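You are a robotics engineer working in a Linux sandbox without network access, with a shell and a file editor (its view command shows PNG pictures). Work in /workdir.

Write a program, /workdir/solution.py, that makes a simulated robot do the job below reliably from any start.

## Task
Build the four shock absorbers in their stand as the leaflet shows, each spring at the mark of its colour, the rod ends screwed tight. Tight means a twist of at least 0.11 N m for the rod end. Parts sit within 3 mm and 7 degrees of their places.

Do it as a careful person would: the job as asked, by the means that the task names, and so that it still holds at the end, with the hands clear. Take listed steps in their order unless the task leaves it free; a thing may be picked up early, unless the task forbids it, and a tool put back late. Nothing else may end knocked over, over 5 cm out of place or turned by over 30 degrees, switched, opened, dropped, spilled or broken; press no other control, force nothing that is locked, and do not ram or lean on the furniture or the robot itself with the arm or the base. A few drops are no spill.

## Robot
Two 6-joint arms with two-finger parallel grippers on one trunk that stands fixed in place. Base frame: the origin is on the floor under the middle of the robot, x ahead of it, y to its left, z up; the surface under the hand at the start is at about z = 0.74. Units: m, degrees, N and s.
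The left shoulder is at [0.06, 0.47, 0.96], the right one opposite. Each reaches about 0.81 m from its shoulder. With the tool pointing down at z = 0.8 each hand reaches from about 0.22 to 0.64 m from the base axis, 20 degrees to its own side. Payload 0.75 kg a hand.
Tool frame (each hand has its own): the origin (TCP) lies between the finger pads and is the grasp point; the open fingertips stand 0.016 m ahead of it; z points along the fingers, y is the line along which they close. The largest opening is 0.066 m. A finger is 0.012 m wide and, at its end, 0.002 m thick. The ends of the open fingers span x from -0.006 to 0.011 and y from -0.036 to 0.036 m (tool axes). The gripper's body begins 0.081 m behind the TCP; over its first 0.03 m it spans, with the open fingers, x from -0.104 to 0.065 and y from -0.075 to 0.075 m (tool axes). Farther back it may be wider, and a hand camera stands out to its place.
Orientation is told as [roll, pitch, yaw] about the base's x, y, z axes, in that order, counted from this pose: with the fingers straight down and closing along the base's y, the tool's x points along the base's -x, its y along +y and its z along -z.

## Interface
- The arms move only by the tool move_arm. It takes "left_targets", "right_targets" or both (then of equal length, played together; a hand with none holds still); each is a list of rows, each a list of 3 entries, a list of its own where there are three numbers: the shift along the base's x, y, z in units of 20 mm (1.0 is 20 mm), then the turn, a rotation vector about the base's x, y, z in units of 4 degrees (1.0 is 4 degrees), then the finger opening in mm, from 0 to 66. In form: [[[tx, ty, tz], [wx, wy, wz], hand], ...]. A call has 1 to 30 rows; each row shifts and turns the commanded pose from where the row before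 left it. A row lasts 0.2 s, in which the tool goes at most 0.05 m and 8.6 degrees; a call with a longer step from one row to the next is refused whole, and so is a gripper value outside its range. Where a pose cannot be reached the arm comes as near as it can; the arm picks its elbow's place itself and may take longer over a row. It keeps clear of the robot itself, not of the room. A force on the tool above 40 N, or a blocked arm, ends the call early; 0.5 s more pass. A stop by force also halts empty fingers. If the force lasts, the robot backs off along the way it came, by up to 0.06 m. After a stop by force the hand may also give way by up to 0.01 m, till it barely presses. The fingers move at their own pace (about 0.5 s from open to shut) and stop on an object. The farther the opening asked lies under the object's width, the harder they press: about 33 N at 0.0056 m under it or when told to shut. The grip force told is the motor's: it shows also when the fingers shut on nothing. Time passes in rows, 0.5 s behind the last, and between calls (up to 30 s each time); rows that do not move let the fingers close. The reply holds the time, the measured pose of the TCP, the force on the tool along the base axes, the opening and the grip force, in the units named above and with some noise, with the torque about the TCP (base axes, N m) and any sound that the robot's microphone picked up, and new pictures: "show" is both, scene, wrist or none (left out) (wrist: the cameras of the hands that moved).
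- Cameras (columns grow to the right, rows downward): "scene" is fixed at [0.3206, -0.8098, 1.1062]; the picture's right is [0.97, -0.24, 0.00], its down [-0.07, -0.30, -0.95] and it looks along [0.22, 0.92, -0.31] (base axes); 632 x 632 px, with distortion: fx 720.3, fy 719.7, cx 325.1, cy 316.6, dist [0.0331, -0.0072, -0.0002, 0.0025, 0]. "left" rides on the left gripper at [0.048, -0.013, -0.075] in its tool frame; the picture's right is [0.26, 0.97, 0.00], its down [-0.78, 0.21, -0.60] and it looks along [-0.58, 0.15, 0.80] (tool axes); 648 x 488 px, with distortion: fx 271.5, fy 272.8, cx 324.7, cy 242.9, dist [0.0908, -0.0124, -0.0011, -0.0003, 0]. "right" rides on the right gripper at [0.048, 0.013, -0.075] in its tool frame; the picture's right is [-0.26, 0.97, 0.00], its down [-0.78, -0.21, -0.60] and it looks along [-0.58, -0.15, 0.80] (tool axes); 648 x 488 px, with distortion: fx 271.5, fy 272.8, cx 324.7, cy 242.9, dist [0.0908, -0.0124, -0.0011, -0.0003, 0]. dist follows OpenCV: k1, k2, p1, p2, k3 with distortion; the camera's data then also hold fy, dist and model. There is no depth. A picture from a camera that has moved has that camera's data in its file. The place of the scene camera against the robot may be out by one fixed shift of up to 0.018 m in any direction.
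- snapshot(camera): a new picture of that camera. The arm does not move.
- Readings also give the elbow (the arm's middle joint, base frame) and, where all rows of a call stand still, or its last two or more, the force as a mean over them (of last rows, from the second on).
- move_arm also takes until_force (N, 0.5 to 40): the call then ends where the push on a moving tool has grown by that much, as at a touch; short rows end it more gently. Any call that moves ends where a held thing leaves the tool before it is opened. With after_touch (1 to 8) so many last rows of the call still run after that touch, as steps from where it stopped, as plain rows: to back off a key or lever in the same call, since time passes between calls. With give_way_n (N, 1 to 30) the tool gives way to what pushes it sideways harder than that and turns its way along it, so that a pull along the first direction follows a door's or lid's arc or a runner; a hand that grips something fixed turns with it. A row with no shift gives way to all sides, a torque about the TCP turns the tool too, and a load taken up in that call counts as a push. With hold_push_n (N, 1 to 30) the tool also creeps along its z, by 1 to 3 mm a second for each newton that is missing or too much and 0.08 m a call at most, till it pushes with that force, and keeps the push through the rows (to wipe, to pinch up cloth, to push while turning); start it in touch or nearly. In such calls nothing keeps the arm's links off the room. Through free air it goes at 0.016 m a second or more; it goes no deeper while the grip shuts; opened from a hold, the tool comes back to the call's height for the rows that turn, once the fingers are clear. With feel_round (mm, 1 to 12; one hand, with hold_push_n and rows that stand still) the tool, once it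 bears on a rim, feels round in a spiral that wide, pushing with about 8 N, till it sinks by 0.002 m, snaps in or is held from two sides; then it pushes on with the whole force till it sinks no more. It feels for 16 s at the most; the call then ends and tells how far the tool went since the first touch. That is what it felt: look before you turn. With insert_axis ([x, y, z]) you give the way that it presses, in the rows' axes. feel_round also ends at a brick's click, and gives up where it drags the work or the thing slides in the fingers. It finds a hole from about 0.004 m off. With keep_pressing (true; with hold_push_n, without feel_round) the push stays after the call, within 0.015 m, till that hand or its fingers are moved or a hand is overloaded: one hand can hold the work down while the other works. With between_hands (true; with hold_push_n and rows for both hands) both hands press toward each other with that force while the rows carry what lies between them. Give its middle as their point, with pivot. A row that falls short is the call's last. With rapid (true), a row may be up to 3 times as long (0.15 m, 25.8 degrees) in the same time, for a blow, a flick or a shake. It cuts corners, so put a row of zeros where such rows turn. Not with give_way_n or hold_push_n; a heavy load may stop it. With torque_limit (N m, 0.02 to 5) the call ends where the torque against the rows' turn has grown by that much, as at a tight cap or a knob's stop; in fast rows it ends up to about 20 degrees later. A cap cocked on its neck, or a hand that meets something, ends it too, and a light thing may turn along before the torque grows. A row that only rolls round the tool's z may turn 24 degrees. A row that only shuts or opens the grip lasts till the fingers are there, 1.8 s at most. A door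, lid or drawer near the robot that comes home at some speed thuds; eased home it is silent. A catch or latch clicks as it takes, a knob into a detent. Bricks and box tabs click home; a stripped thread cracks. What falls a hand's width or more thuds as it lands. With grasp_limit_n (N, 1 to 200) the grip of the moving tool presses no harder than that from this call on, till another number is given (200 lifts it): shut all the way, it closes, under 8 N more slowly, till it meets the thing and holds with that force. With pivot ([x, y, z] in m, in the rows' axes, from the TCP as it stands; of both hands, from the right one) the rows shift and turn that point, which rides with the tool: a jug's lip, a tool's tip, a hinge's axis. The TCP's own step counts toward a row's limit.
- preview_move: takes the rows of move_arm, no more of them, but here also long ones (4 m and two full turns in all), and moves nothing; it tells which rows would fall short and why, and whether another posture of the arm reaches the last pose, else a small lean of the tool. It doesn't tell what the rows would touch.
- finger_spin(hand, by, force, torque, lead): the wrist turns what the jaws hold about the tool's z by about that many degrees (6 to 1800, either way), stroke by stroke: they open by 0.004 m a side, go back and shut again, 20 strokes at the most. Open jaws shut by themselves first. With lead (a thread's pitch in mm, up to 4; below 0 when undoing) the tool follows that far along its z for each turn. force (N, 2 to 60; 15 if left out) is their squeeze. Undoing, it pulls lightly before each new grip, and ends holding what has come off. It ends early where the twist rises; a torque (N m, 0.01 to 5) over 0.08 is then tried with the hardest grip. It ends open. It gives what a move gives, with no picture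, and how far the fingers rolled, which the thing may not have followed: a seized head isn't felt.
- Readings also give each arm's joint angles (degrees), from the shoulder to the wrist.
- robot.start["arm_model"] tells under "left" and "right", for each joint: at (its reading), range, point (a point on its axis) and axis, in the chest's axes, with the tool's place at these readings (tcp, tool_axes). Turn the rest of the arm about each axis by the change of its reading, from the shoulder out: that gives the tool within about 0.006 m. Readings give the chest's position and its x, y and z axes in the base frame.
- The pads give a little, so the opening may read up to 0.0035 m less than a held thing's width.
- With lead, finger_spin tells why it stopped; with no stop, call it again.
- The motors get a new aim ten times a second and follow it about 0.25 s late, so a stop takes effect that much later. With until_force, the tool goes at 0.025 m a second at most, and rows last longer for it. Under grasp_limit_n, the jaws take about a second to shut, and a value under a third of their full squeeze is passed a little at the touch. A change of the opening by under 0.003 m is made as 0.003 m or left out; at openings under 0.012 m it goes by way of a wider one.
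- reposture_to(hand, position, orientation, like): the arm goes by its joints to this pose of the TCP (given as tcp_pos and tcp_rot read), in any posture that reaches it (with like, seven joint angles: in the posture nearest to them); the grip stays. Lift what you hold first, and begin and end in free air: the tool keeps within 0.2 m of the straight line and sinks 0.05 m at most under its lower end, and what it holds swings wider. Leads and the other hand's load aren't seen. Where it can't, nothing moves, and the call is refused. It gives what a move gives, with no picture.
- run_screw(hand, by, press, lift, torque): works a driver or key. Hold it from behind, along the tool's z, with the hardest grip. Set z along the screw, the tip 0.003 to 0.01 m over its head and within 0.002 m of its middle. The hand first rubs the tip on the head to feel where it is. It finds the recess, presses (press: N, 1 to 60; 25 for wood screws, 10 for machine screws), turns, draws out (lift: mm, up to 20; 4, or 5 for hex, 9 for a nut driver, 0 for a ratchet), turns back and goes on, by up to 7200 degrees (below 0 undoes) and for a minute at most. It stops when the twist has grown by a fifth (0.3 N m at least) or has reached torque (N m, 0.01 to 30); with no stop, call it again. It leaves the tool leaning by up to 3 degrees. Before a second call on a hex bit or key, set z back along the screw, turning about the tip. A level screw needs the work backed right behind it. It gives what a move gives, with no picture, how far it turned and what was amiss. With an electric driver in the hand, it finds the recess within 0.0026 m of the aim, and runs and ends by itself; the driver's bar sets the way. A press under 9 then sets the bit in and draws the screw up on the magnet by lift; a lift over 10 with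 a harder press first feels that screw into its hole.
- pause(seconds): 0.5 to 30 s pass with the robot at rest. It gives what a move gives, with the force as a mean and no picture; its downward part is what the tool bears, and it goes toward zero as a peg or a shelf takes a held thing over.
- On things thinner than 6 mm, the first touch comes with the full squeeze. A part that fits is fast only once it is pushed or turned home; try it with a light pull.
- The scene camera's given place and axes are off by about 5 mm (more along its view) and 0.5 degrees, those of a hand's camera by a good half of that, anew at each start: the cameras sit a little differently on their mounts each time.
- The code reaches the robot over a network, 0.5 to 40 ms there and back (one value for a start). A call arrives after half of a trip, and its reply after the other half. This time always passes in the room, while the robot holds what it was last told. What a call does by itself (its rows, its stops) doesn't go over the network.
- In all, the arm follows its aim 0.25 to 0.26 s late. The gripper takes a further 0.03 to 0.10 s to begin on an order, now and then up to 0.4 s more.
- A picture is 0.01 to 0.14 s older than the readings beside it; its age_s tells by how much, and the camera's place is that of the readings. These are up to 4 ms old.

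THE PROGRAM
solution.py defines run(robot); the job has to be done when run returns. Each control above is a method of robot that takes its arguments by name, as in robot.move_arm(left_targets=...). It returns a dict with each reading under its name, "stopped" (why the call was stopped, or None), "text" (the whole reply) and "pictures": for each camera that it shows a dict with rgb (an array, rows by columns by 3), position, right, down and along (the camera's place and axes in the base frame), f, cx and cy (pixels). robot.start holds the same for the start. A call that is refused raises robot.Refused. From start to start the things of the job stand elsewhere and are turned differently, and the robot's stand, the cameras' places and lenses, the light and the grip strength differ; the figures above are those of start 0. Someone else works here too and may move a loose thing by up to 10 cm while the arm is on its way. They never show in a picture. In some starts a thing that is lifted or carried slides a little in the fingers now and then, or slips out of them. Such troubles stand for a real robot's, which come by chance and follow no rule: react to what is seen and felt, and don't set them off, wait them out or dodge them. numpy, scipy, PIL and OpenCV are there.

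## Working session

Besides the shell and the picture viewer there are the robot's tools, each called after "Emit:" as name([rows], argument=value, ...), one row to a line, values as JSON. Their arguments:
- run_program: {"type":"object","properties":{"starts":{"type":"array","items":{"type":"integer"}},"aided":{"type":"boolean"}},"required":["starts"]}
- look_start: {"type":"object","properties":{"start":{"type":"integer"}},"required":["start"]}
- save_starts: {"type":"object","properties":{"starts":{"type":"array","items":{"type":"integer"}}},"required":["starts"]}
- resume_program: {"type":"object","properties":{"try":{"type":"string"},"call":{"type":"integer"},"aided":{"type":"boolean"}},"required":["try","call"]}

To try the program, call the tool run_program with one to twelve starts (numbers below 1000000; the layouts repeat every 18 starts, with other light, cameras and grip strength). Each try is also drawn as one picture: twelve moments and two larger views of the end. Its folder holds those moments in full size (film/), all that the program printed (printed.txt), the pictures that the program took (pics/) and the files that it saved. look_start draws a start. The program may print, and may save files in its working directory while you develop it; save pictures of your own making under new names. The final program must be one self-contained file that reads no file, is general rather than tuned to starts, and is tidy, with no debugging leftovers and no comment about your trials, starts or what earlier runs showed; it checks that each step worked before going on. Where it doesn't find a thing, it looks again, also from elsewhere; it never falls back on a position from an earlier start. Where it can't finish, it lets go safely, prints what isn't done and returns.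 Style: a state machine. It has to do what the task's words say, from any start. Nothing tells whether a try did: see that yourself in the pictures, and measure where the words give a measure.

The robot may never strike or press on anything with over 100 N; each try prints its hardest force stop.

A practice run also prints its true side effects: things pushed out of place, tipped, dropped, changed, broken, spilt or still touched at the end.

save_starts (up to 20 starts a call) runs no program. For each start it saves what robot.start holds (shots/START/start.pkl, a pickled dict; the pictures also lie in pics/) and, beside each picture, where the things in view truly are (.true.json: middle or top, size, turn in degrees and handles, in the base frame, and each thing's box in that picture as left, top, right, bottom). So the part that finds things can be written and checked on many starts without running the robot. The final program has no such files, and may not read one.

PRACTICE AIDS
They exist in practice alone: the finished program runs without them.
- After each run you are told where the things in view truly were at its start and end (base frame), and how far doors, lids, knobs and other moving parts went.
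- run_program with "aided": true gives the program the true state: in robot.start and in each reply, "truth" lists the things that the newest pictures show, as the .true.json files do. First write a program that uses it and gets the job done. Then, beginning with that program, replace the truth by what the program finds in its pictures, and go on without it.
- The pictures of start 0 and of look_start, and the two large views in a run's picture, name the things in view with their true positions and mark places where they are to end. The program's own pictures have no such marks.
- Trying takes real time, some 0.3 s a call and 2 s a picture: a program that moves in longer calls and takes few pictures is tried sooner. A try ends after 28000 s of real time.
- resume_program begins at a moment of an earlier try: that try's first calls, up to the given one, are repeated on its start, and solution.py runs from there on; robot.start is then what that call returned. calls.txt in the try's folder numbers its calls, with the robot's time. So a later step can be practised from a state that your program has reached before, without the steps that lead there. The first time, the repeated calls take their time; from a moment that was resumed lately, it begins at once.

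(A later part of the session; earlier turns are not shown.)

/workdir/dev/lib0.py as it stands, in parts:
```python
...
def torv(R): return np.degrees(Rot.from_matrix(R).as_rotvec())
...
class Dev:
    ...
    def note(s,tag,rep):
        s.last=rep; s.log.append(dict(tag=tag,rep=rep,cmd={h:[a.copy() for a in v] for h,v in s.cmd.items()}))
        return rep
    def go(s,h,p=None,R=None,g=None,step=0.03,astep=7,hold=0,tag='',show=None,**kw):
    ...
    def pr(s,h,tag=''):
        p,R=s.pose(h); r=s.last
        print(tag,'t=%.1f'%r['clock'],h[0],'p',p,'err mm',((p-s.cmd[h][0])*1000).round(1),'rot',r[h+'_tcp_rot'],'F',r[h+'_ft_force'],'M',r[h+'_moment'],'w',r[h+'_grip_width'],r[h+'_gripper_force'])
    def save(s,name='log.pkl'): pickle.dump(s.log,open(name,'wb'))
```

```bash
cd /workdir; ls runs/002_start0 runs/002_start0/pics; head -75 runs/002_start0/printed.txt | cut -c1-260; head -20 runs/002_start0/calls.txt | cut -c1-200
```

```text
runs/002_start0:
calls.txt
film
film.png
log.pkl
pics
printed.txt
solution.py

runs/002_start0/pics:
000_left.json
000_left.png
000_right.json
000_right.png
000_scene.json
000_scene.png
001_right.json
001_right.png
060_right.json
060_right.png
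062_right.json
062_right.png
063_right.json
063_right.png
066_right.json
066_right.png
068_left.json
068_left.png
070_left.json
070_left.png
071_left.json
071_left.png
072_left.json
072_left.png
073_left.json
073_left.png
073_scene.json
073_scene.png
dict_keys(['stopped', 'text', 'clock', 'left_tcp_pos', 'left_tcp_rot', 'left_ft_force', 'left_moment', 'left_grip_width', 'left_gripper_force', 'left_joint angles', 'left_elbow', 'right_tcp_pos', 'right_tcp_rot', 'right_ft_force', 'right_moment', 'right_grip_w
 t=2.0 r p [ 0.4493 -0.0525  0.9012] err mm [-0.7 -2.5  1.2] rot [0.1, 0.3, -0.3] F [-16.8, -18.7, -2.5] M [-0.26, 0.08, -0.01] w 0.066 0.0
clock: 2.0
left_tcp_pos: [0.3365, 0.2476, 1.0159]
left_tcp_rot: [0.6, 0.6, -0.1]
left_ft_force: [1.9, -1.3, 0.7]
left_mean force: [2.12, -1.46, 0.94]
left_moment: [0.07, 0.05, -0.03]
left_grip_width: 0.066
left_gripper_force: 0.2
left_joint angles: [38.9, 0.3, 0.0, 98.1, -0.1, 82.5, 38.7]
left_elbow: [0.1081, 0.432, 1.26]
right_tcp_pos: [0.4493, -0.0525, 0.9012]
right_tcp_rot: [0.1, 0.3, -0.3]
right_ft_force: [-16.8, -18.7, -2.5]
right_mean force: [-16.32, -18.13, -2.05]
right_moment: [-0.26, 0.08, -0.01]
right_grip_width: 0.066
right_gripper_force: 0.0
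right_joint angles: [46.9, 51.3, 0.0, 38.6, 0.3, 90.1, 47.1]
right_elbow: [0.2459, -0.272, 1.101]
right joints allow a turn about the tool's z of: [120.0, -220.0]
chest position: [0.0, 0.0002, 0.9601]
chest axes: [[1.0, 0.0, 0.0], [0.0, 1.0, 0.0], [0.0, 0.0, 1.0]]
dict_keys(['stopped', 'text', 'clock', 'left_tcp_pos', 'left_tcp_rot', 'left_ft_force', 'left_mean force', 'left_moment', 'left_grip_width', 'left_gripper_force', 'left_joint angles', 'left_elbow', 'right_tcp_pos', 'right_tcp_rot', 'right_ft_force', 'right_mea
hold t=3.1 r p [ 0.4494 -0.0523  0.9013] err mm [-0.6 -2.3  1.3] rot [0.2, 0.3, -0.3] F [-16.5, -16.5, -1.6] M [-0.3, 0.08, -0.01] w 0.066 0.0
hold t=4.3 r p [ 0.4494 -0.0521  0.9013] err mm [-0.6 -2.1  1.3] rot [0.2, 0.2, -0.3] F [-15.0, -15.6, -2.3] M [-0.24, 0.08, -0.04] w 0.066 0.0
hold t=5.4 r p [ 0.4495 -0.052   0.9013] err mm [-0.5 -2.   1.3] rot [0.2, 0.2, -0.3] F [-13.4, -13.7, -1.5] M [-0.23, 0.06, -0.01] w 0.066 0.1
ax0 1 t=6.2 r p [ 0.4498 -0.0517  0.9015] err mm [-1.2 -1.7  1.5] rot [0.3, 0.2, -0.3] F [-12.5, -13.8, -1.3] M [-0.24, 0.06, 0.0] w 0.066 0.0
ax0 1 t=6.9 r p [ 0.4509 -0.0505  0.9011] err mm [-1.1 -0.5  1.1] rot [0.4, 0.1, -0.2] F [-15.9, -15.9, -3.7] M [0.14, -0.31, -0.03] w 0.066 0.1
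ax0 1 t=7.6 r p [ 0.4514 -0.0499  0.9019] err mm [-1.6  0.1  1.9] rot [0.4, 0.1, 0.0] F [-18.2, -19.1, -4.3] M [0.14, -0.31, -0.03] w 0.066 0.1
ax0 1 t=8.4 r p [ 0.4515 -0.0499  0.902 ] err mm [-2.5  0.1  2. ] rot [0.4, 0.1, 0.0] F [-17.6, -18.0, -2.8] M [0.11, -0.23, 0.0] w 0.066 0.1
ax0 1 t=9.1 r p [ 0.4524 -0.0503  0.9016] err mm [-2.6 -0.3  1.6] rot [0.4, 0.1, 0.0] F [-19.4, -20.2, -4.2] M [0.17, -0.28, 0.0] w 0.066 0.0
ax0 1 t=9.8 r p [ 0.4533 -0.0496  0.9024] err mm [-2.7  0.4  2.4] rot [0.4, 0.1, 0.0] F [-20.3, -20.0, -4.1] M [0.16, -0.29, -0.03] w 0.066 0.2
ax0 1 t=10.6 r p [ 0.4542 -0.0489  0.9034] err mm [-2.8  1.1  3.4] rot [0.4, 0.1, 0.0] F [-18.9, -20.0, -3.3] M [0.17, -0.29, -0.02] w 0.066 0.0
ax0 1 t=11.3 r p [ 0.4543 -0.0488  0.9034] err mm [-3.7  1.2  3.4] rot [0.4, 0.1, 0.0] F [-18.4, -19.3, -4.6] M [0.12, -0.28, -0.02] w 0.066 0.1
ax0 -1 t=12.0 r p [ 0.4544 -0.0488  0.9035] err mm [-2.6  1.2  3.5] rot [0.4, 0.1, 0.0] F [-17.9, -19.0, -3.7] M [0.11, -0.27, -0.05] w 0.066 0.1
ax0 -1 t=12.8 r p [ 0.4542 -0.0491  0.9033] err mm [-1.8  0.9  3.3] rot [0.4, 0.1, 0.0] F [4.1, 4.8, 3.7] M [-0.28, 0.14, -0.01] w 0.066 0.0
ax0 -1 t=13.5 r p [ 0.4542 -0.0492  0.9026] err mm [-0.8  0.8  2.6] rot [0.5, 0.1, 0.0] F [8.8, 10.0, 3.6] M [-0.28, 0.17, 0.02] w 0.066 0.1
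ax0 -1 t=14.2 r p [ 0.4536 -0.05    0.8996] err mm [-0.4  0.  -0.4] rot [0.2, 0.3, 0.0] F [12.1, 12.3, 4.3] M [-0.26, 0.17, 0.01] w 0.066 0.1
ax0 -1 t=15.1 r p [ 0.4523 -0.0514  0.8946] err mm [-0.7 -1.4 -5.4] rot [-0.1, 0.6, 0.0] F [16.1, 17.4, 2.7] M [-0.27, 0.12, 0.03] w 0.066 0.0
ax0 -1 t=15.8 r p [ 0.4522 -0.0514  0.8947] err mm [ 0.2 -1.4 -5.3] rot [-0.1, 0.6, 0.0] F [15.0, 16.5, 1.1] M [-0.16, 0.01, 0.0] w 0.066 0.0
ax0 -1 t=16.6 r p [ 0.4516 -0.052   0.8933] err mm [ 0.6 -2.  -6.7] rot [-0.2, 0.7, -0.1] F [19.8, 19.9, 2.1] M [-0.3, 0.14, 0.03] w 0.066 0.0
ax0 -1 t=17.3 r p [ 0.4515 -0.052   0.8933] err mm [ 1.5 -2.  -6.7] rot [-0.2, 0.7, -0.1] F [19.6, 18.8, 2.1] M [-0.24, 0.14, 0.02] w 0.066 0.0
ax1 1 t=18.0 r p [ 0.4511 -0.0517  0.8931] err mm [ 1.1 -2.7 -6.9] rot [-0.2, 0.7, -0.1] F [19.0, 20.1, 1.5] M [-0.27, 0.14, 0.02] w 0.066 0.1
ax1 1 t=18.8 r p [ 0.4505 -0.0509  0.8931] err mm [ 0.5 -2.9 -6.9] rot [-0.2, 0.7, -0.1] F [6.4, 4.7, -1.5] M [-0.09, -0.04, 0.05] w 0.066 0.0
ax1 1 t=19.7 r p [ 0.4497 -0.05    0.8935] err mm [-0.3 -3.  -6.5] rot [-0.2, 0.7, -0.1] F [-2.4, -4.2, -4.8] M [0.14, -0.21, 0.01] w 0.066 0.0
ax1 1 t=20.4 r p [ 0.4498 -0.0491  0.8953] err mm [-0.2 -3.1 -4.7] rot [-0.1, 0.6, -0.1] F [-11.4, -11.7, -5.3] M [0.15, -0.25, 0.03] w 0.066 0.0
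ax1 1 t=21.2 r p [ 0.4497 -0.0491  0.8956] err mm [-0.3 -4.1 -4.4] rot [-0.1, 0.6, -0.1] F [-10.3, -12.4, -4.1] M [0.13, -0.18, -0.03] w 0.066 0.1
ax1 1 t=21.9 r p [ 0.4496 -0.0473  0.8984] err mm [-0.4 -3.3 -1.6] rot [0.1, 0.4, -0.1] F [-13.0, -15.2, -4.3] M [0.11, -0.18, 0.0] w 0.066 0.1
ax1 1 t=22.7 r p [ 0.4499 -0.0468  0.8998] err mm [-0.1 -3.8 -0.2] rot [0.2, 0.3, -0.1] F [-16.6, -18.2, -3.5] M [0.19, -0.26, 0.0] w 0.066 0.0
ax1 1 t=23.4 r p [ 0.4497 -0.0447  0.9018] err mm [-0.3 -2.7  1.8] rot [0.4, 0.1, -0.1] F [-19.4, -20.7, -3.0] M [0.2, -0.3, 0.03] w 0.066 0.0
ax1 -1 t=24.1 r p [ 0.4496 -0.0448  0.9018] err mm [-0.4 -1.8  1.8] rot [0.4, 0.1, -0.1] F [-6.3, -7.4, 0.7] M [-0.03, 0.02, -0.02] w 0.066 0.1
ax1 -1 t=24.9 r p [ 0.4496 -0.0448  0.9016] err mm [-0.4 -0.8  1.6] rot [0.5, 0.1, -0.1] F [5.1, 4.9, 2.9] M [-0.28, 0.14, -0.04] w 0.066 0.0
ax1 -1 t=25.6 r p [ 0.4487 -0.0454  0.8997] err mm [-1.3 -0.4 -0.3] rot [0.3, 0.2, -0.1] F [12.1, 12.5, 2.7] M [-0.26, 0.16, -0.02] w 0.066 0.3
ax1 -1 t=26.3 r p [ 0.4482 -0.0462  0.8975] err mm [-1.8 -0.2 -2.5] rot [0.2, 0.4, -0.1] F [13.5, 14.3, 2.7] M [-0.27, 0.13, 0.0] w 0.066 0.0
ax1 -1 t=27.1 r p [ 0.4482 -0.0477  0.8942] err mm [-1.8 -0.7 -5.8] rot [-0.1, 0.6, 0.0] F [17.0, 17.9, 2.6] M [-0.26, 0.13, -0.03] w 0.066 0.0
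ax1 -1 t=27.8 r p [ 0.4479 -0.0484  0.8918] err mm [-2.1 -0.4 -8.2] rot [-0.2, 0.7, 0.0] F [18.5, 21.2, 1.4] M [-0.25, 0.17, -0.03] w 0.066 0.1
ax1 -1 t=28.5 r p [ 0.4479 -0.0485  0.8919] err mm [-2.1  0.5 -8.1] rot [-0.2, 0.7, 0.0] F [17.9, 20.5, 2.0] M [-0.28, 0.16, -0.01] w 0.066 0.0
ax1 -1 t=29.3 r p [ 0.4472 -0.0505  0.8885] err mm [ -2.8  -0.5 -11.5] rot [-0.4, 0.9, 0.0] F [22.2, 23.0, 0.8] M [-0.29, 0.18, -0.02] w 0.066 0.0
ax2 1 t=30.0 r p [ 0.4478 -0.0508  0.8883] err mm [ -2.2  -0.8 -12.7] rot [-0.5, 1.0, 0.0] F [19.5, 21.8, -0.7] M [-0.06, -0.05, 0.04] w 0.066 0.0
ax2 1 t=30.8 r p [ 0.4476 -0.051   0.8885] err mm [ -2.4  -1.  -13.5] rot [-0.5, 1.1, 0.0] F [7.5, 8.8, -4.1] M [0.19, -0.25, 0.01] w 0.066 0.1
ax2 1 t=31.5 r p [ 0.4476 -0.0511  0.8895] err mm [ -2.4  -1.1 -13.5] rot [-0.5, 1.0, 0.0] F [13.9, 16.5, -3.6] M [0.19, -0.25, -0.02] w 0.066 0.0
ax2 1 t=32.2 r p [ 0.4472 -0.0514  0.8898] err mm [ -2.8  -1.4 -14.2] rot [-0.6, 1.1, 0.0] F [10.1, 12.6, -4.8] M [0.17, -0.24, -0.02] w 0.066 0.0
ax2 1 t=33.0 r p [ 0.4469 -0.0513  0.8913] err mm [ -3.1  -1.3 -13.7] rot [-0.5, 1.0, 0.0] F [13.4, 13.7, -3.6] M [0.22, -0.26, -0.01] w 0.066 0.1
ax2 1 t=33.7 r p [ 0.4466 -0.052   0.8918] err mm [ -3.4  -2.  -14.2] rot [-0.7, 1.2, 0.0] F [-0.2, 0.1, -6.4] M [0.2, -0.25, 0.0] w 0.066 0.1
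ax2 1 t=34.4 r p [ 0.4466 -0.0517  0.8946] err mm [ -3.4  -1.7 -12.4] rot [-0.7, 1.2, 0.0] F [-3.2, -3.5, -6.3] M [0.2, -0.22, -0.02] w 0.066 0.0
ax2 1 t=35.2 r p [ 0.4464 -0.0519  0.8949] err mm [ -3.6  -1.9 -13.1] rot [-0.7, 1.2, 0.0] F [4.2, 5.9, -6.2] M [0.22, -0.23, 0.01] w 0.066 0.1
ax2 -1 t=35.9 r p [ 0.4463 -0.0519  0.8951] err mm [ -3.7  -1.9 -11.9] rot [-0.7, 1.2, 0.0] F [16.0, 15.2, -0.7] M [-0.24, 0.2, 0.0] w 0.066 0.0
ax2 -1 t=36.6 r p [ 0.4467 -0.0518  0.8954] err mm [ -3.3  -1.8 -10.6] rot [-0.6, 1.1, 0.0] F [11.8, 13.8, -0.3] M [-0.24, 0.16, 0.0] w 0.066 0.1
ax2 -1 t=37.4 r p [ 0.4469 -0.0517  0.8956] err mm [-3.1 -1.7 -9.4] rot [-0.6, 1.1, 0.0] F [2.3, 4.4, -2.9] M [-0.16, 0.12, -0.05] w 0.066 0.0
ax2 -1 t=38.1 r p [ 0.4472 -0.0514  0.8958] err mm [-2.8 -1.4 -8.2] rot [-0.5, 1.0, 0.0] F [10.7, 12.5, -0.4] M [-0.21, 0.19, 0.03] w 0.066 0.1
ax2 -1 t=38.8 r p [ 0.4476 -0.0511  0.896 ] err mm [-2.4 -1.1 -7. ] rot [-0.4, 0.9, 0.0] F [7.4, 6.6, -0.2] M [-0.21, 0.16, 0.0] w 0.066 0.1
ax2 -1 t=39.6 r p [ 0.4481 -0.0504  0.8961] err mm [-1.9 -0.4 -5.9] rot [-0.1, 0.7, 0.0] F [14.7, 15.8, 2.0] M [-0.26, 0.18, -0.03] w 0.066 0.1
ax2 -1 t=40.3 r p [ 0.448  -0.0507  0.8942] err mm [-2.  -0.7 -6.8] rot [-0.2, 0.7, 0.0] F [17.2, 19.9, 2.1] M [-0.27, 0.2, 0.0] w 0.066 0.0
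1 2.0 s move_arm
2 3.1 s move_arm
3 4.3 s move_arm
4 5.4 s move_arm
5 6.2 s move_arm
6 6.9 s move_arm
7 7.6 s move_arm
8 8.4 s move_arm
9 9.1 s move_arm
10 9.8 s move_arm
11 10.6 s move_arm
12 11.3 s move_arm
13 12.0 s move_arm
14 12.8 s move_arm
15 13.5 s move_arm
16 14.2 s move_arm
17 15.1 s move_arm
18 15.8 s move_arm
19 16.6 s move_arm
20 17.3 s move_arm
```

```bash
cd /workdir; python3 -c "
import pickle,numpy as np
L=pickle.load(open('runs/002_start0/log.pkl','rb'))
for i in (52,53,54): print(i,L[i]['cmd']['right'][0],L[i]['rep']['stopped'],[l for l in L[i]['rep']['text'].split('\n') if not l.startswith('left')][:14]); 
print(L[52]['rep'].keys())
print(str(L[52]['rep']['truth'])[:800])
"; sed -n 50,63p runs/002_start0/calls.txt
python3 -c "
from PIL import Image
W=Image.new('RGB',(648*3,488*3))
for i,n in enumerate(['001_right','060_right','062_right','063_right','066_right','068_left','070_left','071_left','073_left']):
    W.paste(Image.open(f'runs/002_start0/pics/{n}.png'),((i%3)*648,(i//3)*488))
W.save('/tmp/a.png')
"
```

```text
52 [ 0.46 -0.    0.83] None ['clock: 42.4', 'right_tcp_pos: [0.4558, -0.0167, 0.8532]', 'right_tcp_rot: [1.0, -0.3, 0.1]', 'right_ft_force: [0.9, -0.6, 0.5]', 'right_moment: [0.25, -0.18, 0.01]', 'right_grip_width: 0.066', 'right_gripper_force: 0.0', 'right_joint angles: [48.7, 68.9, 0.0, 13.3, 0.4, 96.8, 48.6]', 'right_elbow: [0.259, -0.2441, 1.012]', 'right hand out of reach, approached as far as the arm can: row 3 (row 3: joint 2 at its end (1 is at the shoulder); short by 0.028 m and 0.0 degrees)', "right joints allow a turn about the tool's z of: [120.0, -220.0]", 'chest position: [0.0, 0.0002, 0.9601]', 'chest axes: [[1.0, 0.0, 0.0], [0.0, 1.0, 0.0], [0.0, 0.0, 1.0]]']
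53 [ 0.4  -0.16  0.86] None ['clock: 44.8', 'right_tcp_pos: [0.3915, -0.1786, 0.8787]', 'right_tcp_rot: [-0.3, 1.0, -0.1]', 'right_ft_force: [8.1, 7.5, -3.6]', 'right_mean force: [8.03, 7.07, -3.25]', 'right_moment: [-0.29, 0.16, 0.03]', 'right_grip_width: 0.066', 'right_gripper_force: 0.1', 'right_joint angles: [41.1, 23.8, 0.0, 92.4, 0.6, 64.9, 40.9]', 'right_elbow: [0.192, -0.3551, 1.2113]', "right joints allow a turn about the tool's z of: [130.0, -210.0]", 'chest position: [0.0, 0.0002, 0.9601]', 'chest axes: [[1.0, 0.0, 0.0], [0.0, 1.0, 0.0], [0.0, 0.0, 1.0]]']
54 [ 0.39 -0.16  0.79] None ['clock: 46.3', 'right_tcp_pos: [0.3875, -0.1785, 0.8225]', 'right_tcp_rot: [1.0, -0.4, 0.0]', 'right_ft_force: [2.2, 2.2, 5.2]', 'right_mean force: [2.48, 1.78, 4.61]', 'right_moment: [-0.3, 0.19, 0.09]', 'right_grip_width: 0.066', 'right_gripper_force: 0.1', 'right_joint angles: [41.4, 27.6, 0.0, 98.2, 0.7, 53.2, 41.0]', 'right_elbow: [0.2039, -0.343, 1.1981]', "right joints allow a turn about the tool's z of: [130.0, -210.0]", 'chest position: [0.0, 0.0002, 0.9601]', 'chest axes: [[1.0, 0.0, 0.0], [0.0, 1.0, 0.0], [0.0, 0.0, 1.0]]']
dict_keys(['stopped', 'text', 'clock', 'left_tcp_pos', 'left_tcp_rot', 'left_ft_force', 'left_moment', 'left_grip_width', 'left_gripper_force', 'left_joint angles', 'left_elbow', 'right_tcp_pos', 'right_tcp_rot', 'right_ft_force', 'right_moment', 'right_grip_width', 'right_gripper_force', 'right_joint angles', 'right_elbow', 'right hand out of reach, approached as far as the arm can', "right joints allow a turn about the tool's z of", 'chest position', 'chest axes', 'truth', 'pictures'])
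[{'name': 'shock damper', 'centre': [0.489, 0.146, 0.766], 'size': [0.024, 0.024, 0.105], 'yaw': -90.0, 'tilt': 90, 'foot_top_z': [0.754, 0.778]}, {'name': 'preload collar', 'centre': [0.389, 0.193, 0.753], 'size': [0.024, 0.024, 0.009], 'yaw': -85.0, 'tilt': 0, 'foot_top_z': [0.749, 0.758]}, {'name': 'coil spring', 'centre': [0.572, -0.075, 0.778], 'size': [0.023, 0.023, 0.058], 'yaw': -75.0, 'tilt': 0, 'foot_top_z': [0.749, 0.807]}, {'name': 'spring cup', 'centre': [0.386, 0.033, 0.756], 'size': [0.023, 0.023, 0.014], 'yaw': 118.0, 'tilt': 0, 'foot_top_z': [0.749, 0.763]}, {'name': 'shock damper', 'centre': [0.489, 0.194, 0.766], 'size': [0.024, 0.024, 0.105], 'yaw': -90.0, 'tilt': 90, 'foot_top_z': [0.754, 0.778]}, {'name': 'preload collar', 'centre': [0.561, 0.03, 0.753], 'size': [0.02
50 39.6 s move_arm
51 40.3 s move_arm
52 41.0 s move_arm
53 42.4 s move_arm
54 44.8 s move_arm
55 46.3 s move_arm
56 47.9 s move_arm
57 50.0 s move_arm
58 52.5 s move_arm
59 54.9 s move_arm
60 56.4 s move_arm
61 58.0 s move_arm
62 59.8 s move_arm
63 61.3 s move_arm
```

View /tmp/a.png

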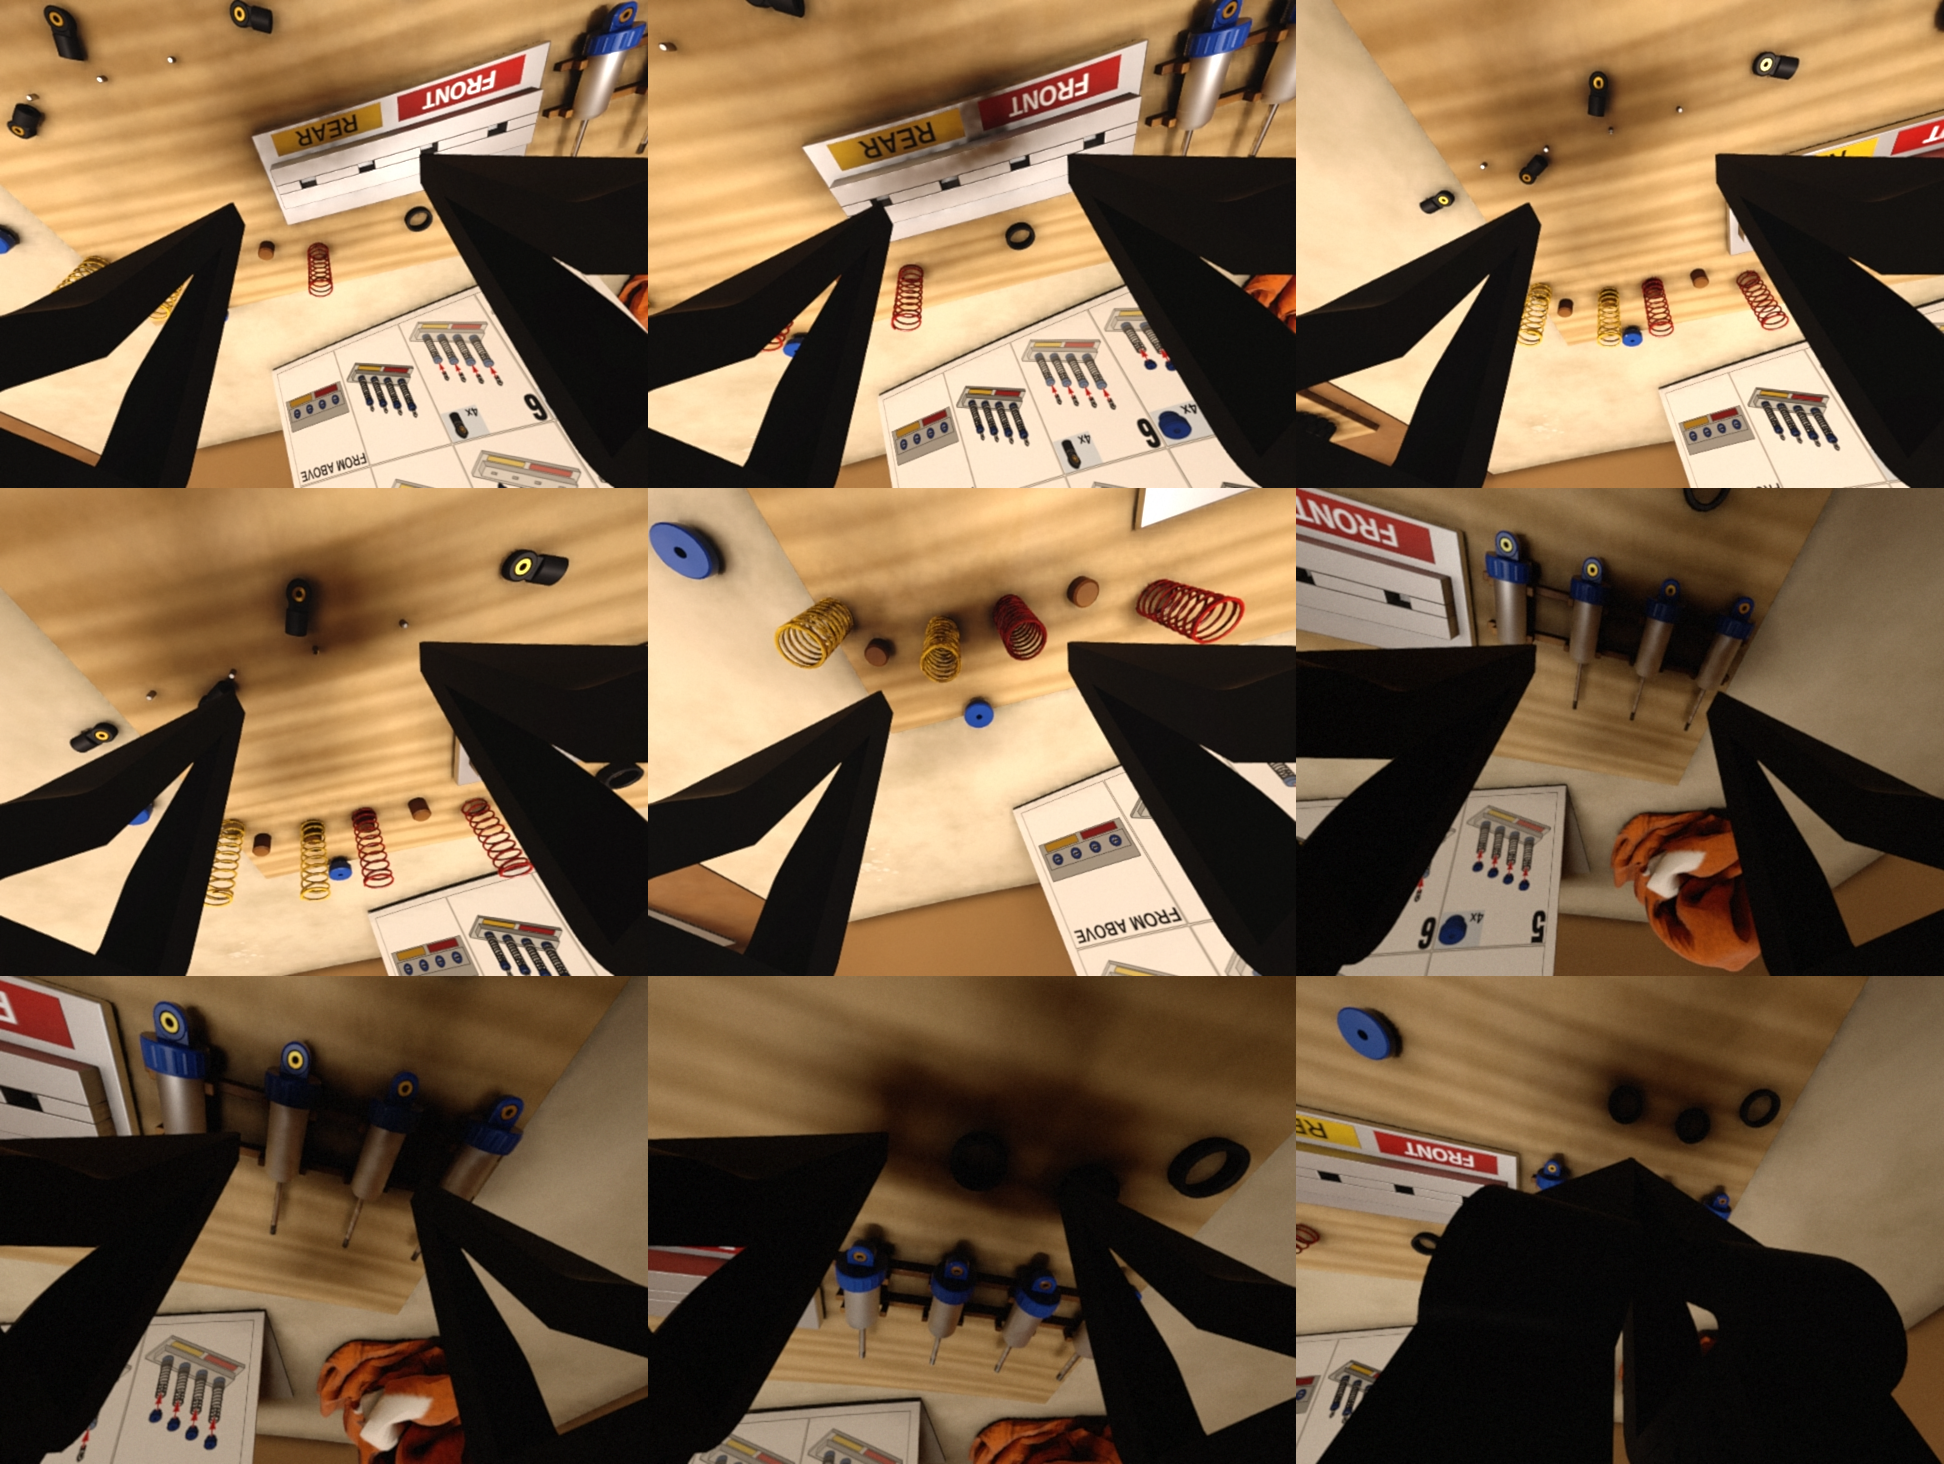

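```bash
cd /workdir; cat > dev/cam.py <<'EOF'
import numpy as np, cv2, json, pickle
from scipy.spatial.transform import Rotation as Rot
from PIL import Image
np.set_printoptions(precision=4,suppress=True,linewidth=160)
class Cam:
    def __init__(s,p):
        s.rgb=p.get('rgb'); s.p=np.array(p['position'],float)
        R=np.array([p['right'],p['down'],p['along']],float).T
        u,_,v=np.linalg.svd(R); s.R=u@v
        s.K=np.array([[p['f'],0,p['cx']],[0,p['fy'],p['cy']],[0,0,1.]]); s.d=np.array(p['dist'],float)
    def proj(s,P):
        P=np.atleast_2d(P); Q=(P-s.p)@s.R; x=Q[:,:2]/Q[:,2:]
        r2=(x**2).sum(1); k1,k2,p1,p2,k3=s.d; f=1+k1*r2+k2*r2**2+k3*r2**3
        u=x[:,0]*f+2*p1*x[:,0]*x[:,1]+p2*(r2+2*x[:,0]**2); v=x[:,1]*f+p1*(r2+2*x[:,1]**2)+2*p2*x[:,0]*x[:,1]
        return np.c_[u*s.K[0,0]+s.K[0,2],v*s.K[1,1]+s.K[1,2]]
    def ray(s,uv):
        x=cv2.undistortPointsIter(np.array(uv,float).reshape(-1,1,2),s.K,s.d,None,None,(3,40,1e-9)).reshape(-1,2)
        return np.c_[x,np.ones(len(x))]@s.R.T
    def plane(s,uv,z):
        r=s.ray(uv); return s.p+r*((z-s.p[2])/r[:,2:])
    def ortho(s,x0,x1,y0,y1,z,res):
        X,Y=np.meshgrid(np.arange(x1,x0,-res),np.arange(y1,y0,-res),indexing='ij')
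        uv=s.proj(np.c_[X.ravel(),Y.ravel(),np.full(X.size,z)]).astype('f4').reshape(*X.shape,2)
        return cv2.remap(s.rgb,uv[...,0],uv[...,1],cv2.INTER_CUBIC)
def load(path):
    p=json.load(open(path+'.json')); p['rgb']=np.array(Image.open(path+'.png').convert('RGB')); return Cam(p)
EOF
cd dev; python3 -c "
from cam import *
c=load('../shots/6/pics/000_scene')
o=c.ortho(0.25,0.75,-0.42,0.40,0.755,0.0005)
for x in np.arange(0.25,0.75,0.05): cv2.line(o,(0,int((0.75-x)/0.0005)),(o.shape[1],int((0.75-x)/0.0005)),(0,255,0),1); cv2.putText(o,'%.2f'%x,(0,int((0.75-x)/0.0005)),0,0.5,(255,255,255))
for y in np.arange(-0.4,0.4,0.05): cv2.line(o,(int((0.4-y)/0.0005),0),(int((0.4-y)/0.0005),o.shape[0]),(0,255,0),1); cv2.putText(o,'%.2f'%y,(int((0.4-y)/0.0005),15),0,0.5,(255,255,255))
Image.fromarray(o).save('/tmp/a.png')
"
```

```text
(no output)
```

View /tmp/a.png

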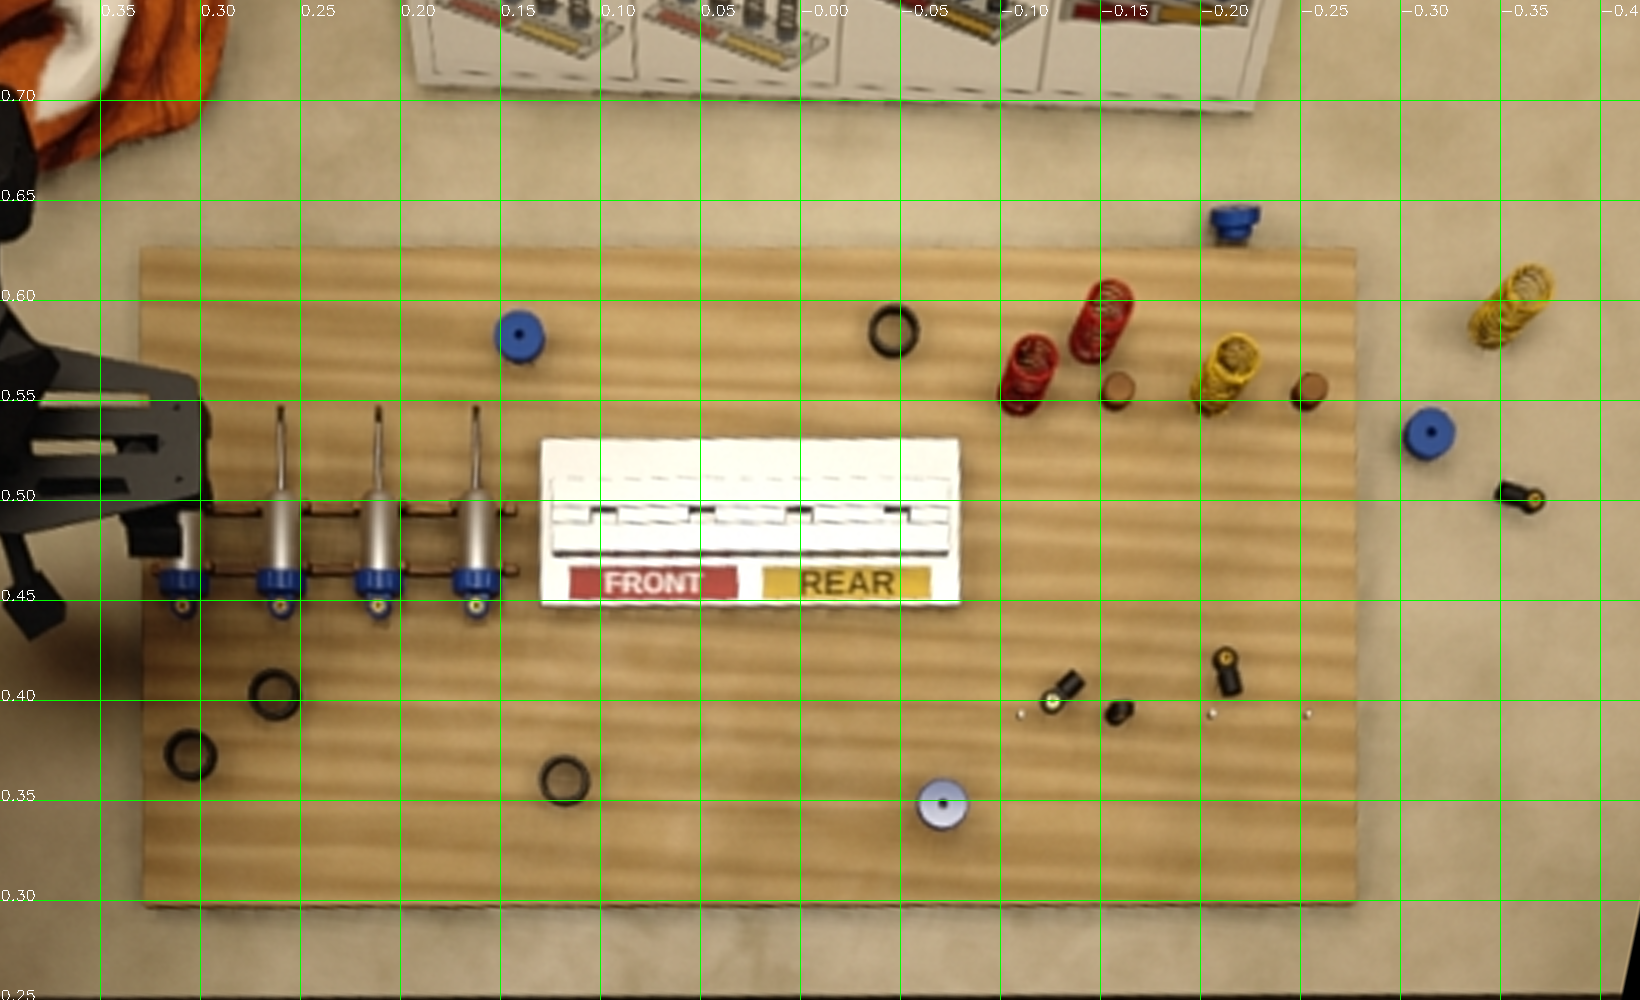

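```bash
cd /workdir/dev; cat > kin.py <<'EOF'
import numpy as np
from scipy.spatial.transform import Rotation as Rot
R0=np.diag([-1.,1.,-1.])
def rpy(r): return Rot.from_euler('xyz',r,degrees=True).as_matrix()@R0
def rot(axis,a):
    x,y,z=axis; K=np.array([[0,-z,y],[z,0,-x],[-y,x,0.]]); return np.eye(3)+np.sin(a)*K+(1-np.cos(a))*K@K
J=[0,1,3,4,5,6]
class Chain:
    def __init__(s,m,chest):
        s.at=np.radians(m['at'])[J]; s.pt=np.array(m['point'])[J]+chest; s.ax=np.array(m['axis'])[J]
        s.ax/=np.linalg.norm(s.ax,axis=1)[:,None]
        s.p=np.array(m['tcp'])+chest; R=np.array(m['tool_axes']).T; u,_,v=np.linalg.svd(R); s.R=u@v
        s.lim=np.radians(m['range'])[J]
    def fk(s,q,jac=False):
        R=np.eye(3); t=np.zeros(3); A=[];P=[]
        for i in range(6):
            A.append(R@s.ax[i]); P.append(R@s.pt[i]+t)
            r=rot(s.ax[i],q[i]-s.at[i]); t=t+R@(s.pt[i]-r@s.pt[i]); R=R@r
        p=R@s.p+t; R=R@s.R
        if not jac: return p,R
        A=np.array(A);P=np.array(P)
        return p,R,np.vstack([np.cross(A,p-P).T,A.T])
    def ik(s,p,R,q):
        q=q.copy()
        for _ in range(50):
            a,B,Jm=s.fk(q,True); e=np.r_[p-a,Rot.from_matrix(R@B.T).as_rotvec()]
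            d=np.linalg.solve(Jm.T@Jm+1e-7*np.eye(6),Jm.T@e); q+=d*min(1,0.3/max(1e-9,abs(d).max()))
            if abs(d).max()<1e-8: break
        return q
EOF
python3 -c "
from kin import *; import pickle
np.set_printoptions(precision=2,suppress=True,linewidth=200)
S=pickle.load(open('../shots/0/start.pkl','rb')); L=pickle.load(open('../runs/002_start0/log.pkl','rb'))
for h in('left','right'):
  C=Chain(S['arm_model'][h],np.array([0,0,0.96])); p,R,Jm=C.fk(np.zeros(6),True); print(p*1000,R); print(Jm*1000)
h='right'
E=[];T=[]
for l in L[:52]:
    r=l['rep']; q0=np.radians(r[h+'_joint angles'])[J]
    q=C.ik(np.array(r[h+'_tcp_pos']),rpy(r[h+'_tcp_rot']),q0); qc=C.ik(*l['cmd'][h],q0)
    tau=C.fk(q,True)[2].T@np.r_[r[h+'_ft_force'],r[h+'_moment']]
    E.append(np.degrees(qc-q));T.append(tau)
    if len(E)%2: print(np.degrees(q-q0),np.degrees(qc-q),tau)
E=np.array(E);T=np.array(T)
for j in range(6):
    k=np.polyfit(E[:,j],T[:,j],1); print(j,k,np.std(T[:,j]-np.polyval(k,E[:,j])))
"
cd ..; cat shots/*/pics/*.true.json | grep -o '"name": "[^"]*"' | sort | uniq -c; grep -h -o '{"name": "[^"]*rod end[^}]*}' shots/0/pics/*.true.json shots/3/pics/*.true.json | head
```

```text
[ 119.42  469.94 1759.69] [[ 1.  0. -0.]
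 [-0.  1.  0.]
 [ 0. -0.  1.]]
[[   -0.06   799.69   499.73    -0.     199.72    -0.03]
 [  -59.42    -0.01    -0.       0.09     0.01     0.11]
 [   -0.     -59.42     0.1      0.       0.07     0.  ]
 [    0.       0.01     0.01    -0.02    -0.05    -0.  ]
 [    0.    1000.    1000.       0.05  1000.       0.01]
 [-1000.       0.      -0.   -1000.      -0.02 -1000.  ]]
[ 119.43 -470.02 1759.68] [[ 1. -0. -0.]
 [ 0.  1.  0.]
 [ 0. -0.  1.]]
[[   0.02  799.68  499.63    0.05  199.74    0.  ]
 [  59.43   -0.06   -0.04   -0.16   -0.     -0.07]
 [  -0.    -59.43    0.14    0.      0.13    0.  ]
 [   0.      0.07    0.07   -0.03    0.02    0.11]
 [   0.   1000.   1000.      0.05 1000.      0.03]
 [1000.      0.     -0.   1000.     -0.03 1000.  ]]
[ 0.   -0.01  0.16  0.02  0.01  0.05] [ 0.22  0.77 -1.23 -0.29  0.34 -0.08] [-0.28  3.15  6.02 -0.22  5.26  0.01]
[ 0.02 -0.17  0.35  0.01 -0.16  0.07] [ 0.2   0.82 -1.31 -0.28  0.51 -0.1 ] [ 0.15  2.81  5.25 -0.05  4.55  0.04]
[-0.   -0.04  0.07 -0.02 -0.09  0.05] [ 0.15  0.98 -1.59 -0.35  0.69 -0.15] [-0.15  2.05  4.32 -0.18  3.94  0.  ]
[ 0.    0.07 -0.15 -0.02  0.09 -0.04] [-0.    0.78 -1.13 -0.35  0.57 -0.01] [ 0.14  3.69  6.13 -0.09  4.96  0.03]
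[ 0.    0.03 -0.01 -0.02 -0.02 -0.04] [-0.05  1.24 -2.07 -0.35  1.06 -0.05] [ 0.22  3.73  6.4  -0.03  5.28 -0.  ]
[-0.03 -0.02 -0.07 -0.02  0.09  0.03] [-0.16  0.86 -1.   -0.35  0.37 -0.17] [ 0.05  3.14  5.84 -0.08  5.18  0.02]
[ 0.06  0.09 -0.19 -0.02  0.1   0.03] [-0.15  0.75 -0.78 -0.35  0.25 -0.16] [-0.    3.34  5.73 -0.12  4.95  0.05]
[ 0.03 -0.05  0.04  0.05 -0.05 -0.01] [ 0.03  0.43 -0.33 -0.42  0.19  0.02] [ 0.26 -2.52 -3.29  0.03 -2.34 -0.02]
[ 0.03  0.09 -0.14 -0.    0.16 -0.02] [ 0.17 -0.05 -0.94 -0.37  0.5   0.17] [ 0.12 -2.82 -5.23 -0.05 -4.45 -0.03]
[ 0.04  0.01 -0.04  0.   -0.02 -0.01] [ 0.31 -0.47 -0.39 -0.37  0.23  0.21] [-0.45 -2.76 -5.94 -0.26 -5.29 -0.03]
[-0.01  0.06 -0.    0.   -0.01  0.04] [ 0.39 -0.39 -0.57 -0.37  0.34  0.3 ] [-0.07 -2.42 -5.72 -0.1  -5.23 -0.02]
[ 0.01  0.08 -0.11  0.01  0.08  0.06] [ 0.31  0.13 -1.5  -0.38  0.75  0.21] [-0.62  2.82  2.13 -0.29  0.68 -0.01]
[-0.03  0.05 -0.05  0.    0.11  0.03] [ 0.38  0.74 -2.27 -0.37  1.05  0.28] [-0.53  3.17  4.19 -0.23  2.99  0.03]
[ 0.02  0.04 -0.21 -0.01  0.15 -0.02] [ 0.37  1.28 -2.51 -0.36  1.17  0.26] [-0.07  3.18  5.48 -0.1   4.6  -0.  ]
[-0.02  0.09 -0.19 -0.03  0.1   0.04] [ 0.21  1.13 -1.83 -0.34  0.93  0.1 ] [-0.22  0.2   1.67 -0.08  1.97  0.02]
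[ 0.01 -0.09  0.06 -0.02 -0.13  0.06] [ 0.05  0.69 -1.38 -0.35  0.78 -0.05] [-0.3  -2.3  -3.87 -0.15 -3.17  0.02]
[-0.02  0.05 -0.19  0.    0.14  0.03] [ 0.05  0.06 -1.22 -0.37  0.68  0.04] [-0.26 -2.84 -5.41 -0.15 -4.65  0.03]
[ 0.04  0.03 -0.11  0.01  0.03 -0.01] [-0.06 -0.46 -0.66 -0.38  0.5  -0.05] [ 0.4  -2.68 -5.77  0.08 -5.11  0.01]
[-0.01  0.14 -0.14  0.02  0.07 -0.07] [ 0.03 -0.68 -1.13 -0.39  0.76  0.04] [ 0.32 -1.69 -5.81  0.03 -5.83 -0.04]
[-0.01  0.08 -0.07  0.02  0.06 -0.08] [ 0.04 -0.51 -1.6  -0.39  1.07  0.04] [ 0.55  0.23 -3.67  0.15 -4.63  0.02]
[ 0.02 -0.09  0.1   0.02 -0.14  0.06] [-0.   -0.23 -2.19 -0.39  1.37  0.01] [-0.32  0.4  -3.2  -0.14 -4.18  0.01]
[ 0.01  0.   -0.08  0.03  0.04  0.06] [ 0.01 -0.39 -1.63 -0.4   0.7   0.01] [-0.03  3.6   2.52 -0.04  0.62  0.02]
[ 0.02  0.05  0.    0.03 -0.    0.07] [-0.   -0.24 -1.82 -0.4   0.73  0.  ] [-0.82 -0.72 -3.91 -0.29 -4.09  0.  ]
[-0.01 -0.02 -0.04  0.03 -0.02  0.04] [ 0.03 -0.29 -1.25 -0.4   0.35  0.03] [ 0.69  1.54  0.1   0.24 -0.77  0.05]
[-0.01  0.05 -0.17  0.02  0.05  0.03] [ 0.03 -0.28 -0.81 -0.39  0.18  0.03] [-0.54 -0.25 -1.65 -0.21 -1.71  0.  ]
[-0.01  0.08 -0.1   0.01  0.07 -0.07] [ 0.03 -0.12 -1.07 -0.38  0.57  0.04] [ 0.51 -2.6  -5.62  0.16 -4.91  0.  ]
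0 [-1.07  0.14] 0.357020733197414
1 [ 2.21 -0.04] 2.1335512065468882
2 [-3.75 -5.14] 4.0695900011471
3 [-0.79 -0.35] 0.13765920086135489
4 [ 1.72 -1.62] 4.0205148132016655
5 [-0.09  0.01] 0.022286213449960696
    216 "name": "coil spring"
    204 "name": "preload collar"
     12 "name": "rod end"
    216 "name": "shock damper"
    216 "name": "spring cup"
{"name": "rod end", "centre": [0.342, -0.074, 0.761], "size": [0.012, 0.01, 0.024], "yaw": -90.0, "tilt": 0, "foot_top_z": [0.749, 0.772]}
{"name": "rod end", "centre": [0.312, -0.114, 0.754], "size": [0.012, 0.01, 0.024], "yaw": -33.0, "tilt": 97, "foot_top_z": [0.747, 0.76]}
{"name": "rod end", "centre": [0.342, -0.074, 0.761], "size": [0.012, 0.01, 0.024], "yaw": -90.0, "tilt": 0, "foot_top_z": [0.749, 0.772], "box": [256, 104, 272, 120]}
{"name": "rod end", "centre": [0.312, -0.114, 0.754], "size": [0.012, 0.01, 0.024], "yaw": -33.0, "tilt": 97, "foot_top_z": [0.747, 0.76], "box": [199, 76, 229, 99]}
{"name": "rod end", "centre": [0.342, -0.074, 0.761], "size": [0.012, 0.01, 0.024], "yaw": -90.0, "tilt": 0, "foot_top_z": [0.749, 0.772], "box": [330, 397, 338, 415]}
{"name": "rod end", "centre": [0.312, -0.114, 0.754], "size": [0.012, 0.01, 0.024], "yaw": -33.0, "tilt": 97, "foot_top_z": [0.747, 0.76], "box": [321, 422, 333, 439]}
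```

```bash
cd /workdir/dev; cat >> lib0.py <<'EOF'
def Rz(a): c,s=np.cos(a),np.sin(a); return np.array([[c,-s,0],[s,c,0],[0,0,1.]])
def Ry(a): c,s=np.cos(a),np.sin(a); return np.array([[c,0,s],[0,1,0],[-s,0,c]])
def Rx(a): c,s=np.cos(a),np.sin(a); return np.array([[1,0,0],[0,c,-s],[0,s,c]])
SG={'left':-1,'right':1}
SH={'left':np.array([0.06,0.47,0.96]),'right':np.array([0.06,-0.47,0.96])}
UO,UL,FL,HL=0.0595,0.30,0.30,0.1997
JJ=[0,1,3,4,5,6]
def fk(h,q):
    s=SG[h]; A=Rz(s*q[0])@Ry(q[1]); B=A@Ry(q[2]); R=B@Rz(s*q[3])@Ry(q[4])@Rz(s*q[5])
    return SH[h]+A@[UO,0,UL]+B[:,2]*FL+R[:,2]*HL,R
def ik(h,p,R):
    s=SG[h]; w=p-R[:,2]*HL-SH[h]; a=np.arctan2(w[1],w[0]); r=np.hypot(w[0],w[1]); U=np.hypot(UO,UL); d=np.hypot(r,w[2])
    c=(d*d-U*U-FL*FL)/(2*U*FL)
    if c>1: return None
    e=np.arccos(c); o=np.arctan2(UO,UL)
    q2=np.arctan2(r,w[2])-np.arctan2(FL*np.sin(e),U+FL*c)-o; q3=e+o
    M=(Rz(a)@Ry(q2+q3)).T@R
    q5=np.arccos(np.clip(M[2,2],-1,1)); q4=np.arctan2(M[1,2],M[0,2]); q6=np.arctan2(M[2,1],-M[2,0])
    return np.array([s*a,q2,q3,s*q4,q5,s*q6])
def toolR(az,tilt,roll=0): return Rz(np.radians(az))@Ry(np.radians(180-tilt))@Rz(np.radians(roll))
def jrows(D,qs,show=None,tag='',**kw):
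    a={}
    for h,L in qs.items():
        rows=[]
        for q in L:
            p,R=fk(h,q); p0,Ra=D.cmd[h]
            rows.append([list((p-p0)/0.02),list(torv(R@Ra.T)/4),D.g[h]]); D.cmd[h]=[p,R]
        a[h+'_targets']=rows
    if show: a['show']=show
    return D.note(tag,D.r.move_arm(**a,**kw))
EOF
cat > e2.py <<'EOF'
def run(robot):
    D=Dev(robot); t0=time.time()
    H=('left','right')
    tg={'left':(np.array([0.42,0.14,0.88]),toolR(-42,25)),'right':(np.array([0.42,-0.12,0.88]),toolR(44,25))}
    for h in H: D.go(h,*tg[h],hold=1); D.pr(h)
    q0={h:ik(h,*tg[h]) for h in H}; print(q0)
    def to(dq,n=1,**k): return jrows(D,{h:[q0[h]+np.radians(dq)]*n for h in H},**k)
    one=np.array([1,1,-1,1,1,1.])
    to(-2.5*one,tag='pre')
    for x in list(np.arange(-2.25,0.1,0.25)): to(x*one,tag='up')
    to(0*one,tag='up',show='wrist')
    for x in list(np.arange(-0.2,-2.3,-0.2)): to(x*one,tag='down')
    to(0*one,tag='big'); to(2.5*one,tag='big'); to(0*one,tag='big',show='wrist');to(-2.5*one,tag='big'); to(0*one,tag='big',show='wrist')
    for rep,(amp,n,per) in enumerate([(1.5,10,1),(1.5,20,1),(1.2,8,2),(1.5,10,1)]):
        to(2.5*one*(-1)**rep,tag='pre'); to(0*one,tag='pre')
        L=[]
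        for i in range(n): L+=[amp*(1-i/n)*(-1)**i*np.array([0.5,1,-1,0.7,0.7,0.7])]*per
        L.append(0*one)
        jrows(D,{h:[q0[h]+np.radians(d) for d in L] for h in H},tag='dither',show='wrist' if rep<2 else None)
    for j in range(6):
        for sg in(1,-1):
            d=np.zeros(6); d[j]=2.5*sg; to(d,tag='j%d'%j); to(0*one,tag='j%d'%j,show='wrist' if j in(0,3) else None)
    print('time',time.time()-t0)
    D.save()
EOF
cat lib0.py e2.py > ../solution.py
```

```text
(no output)
```

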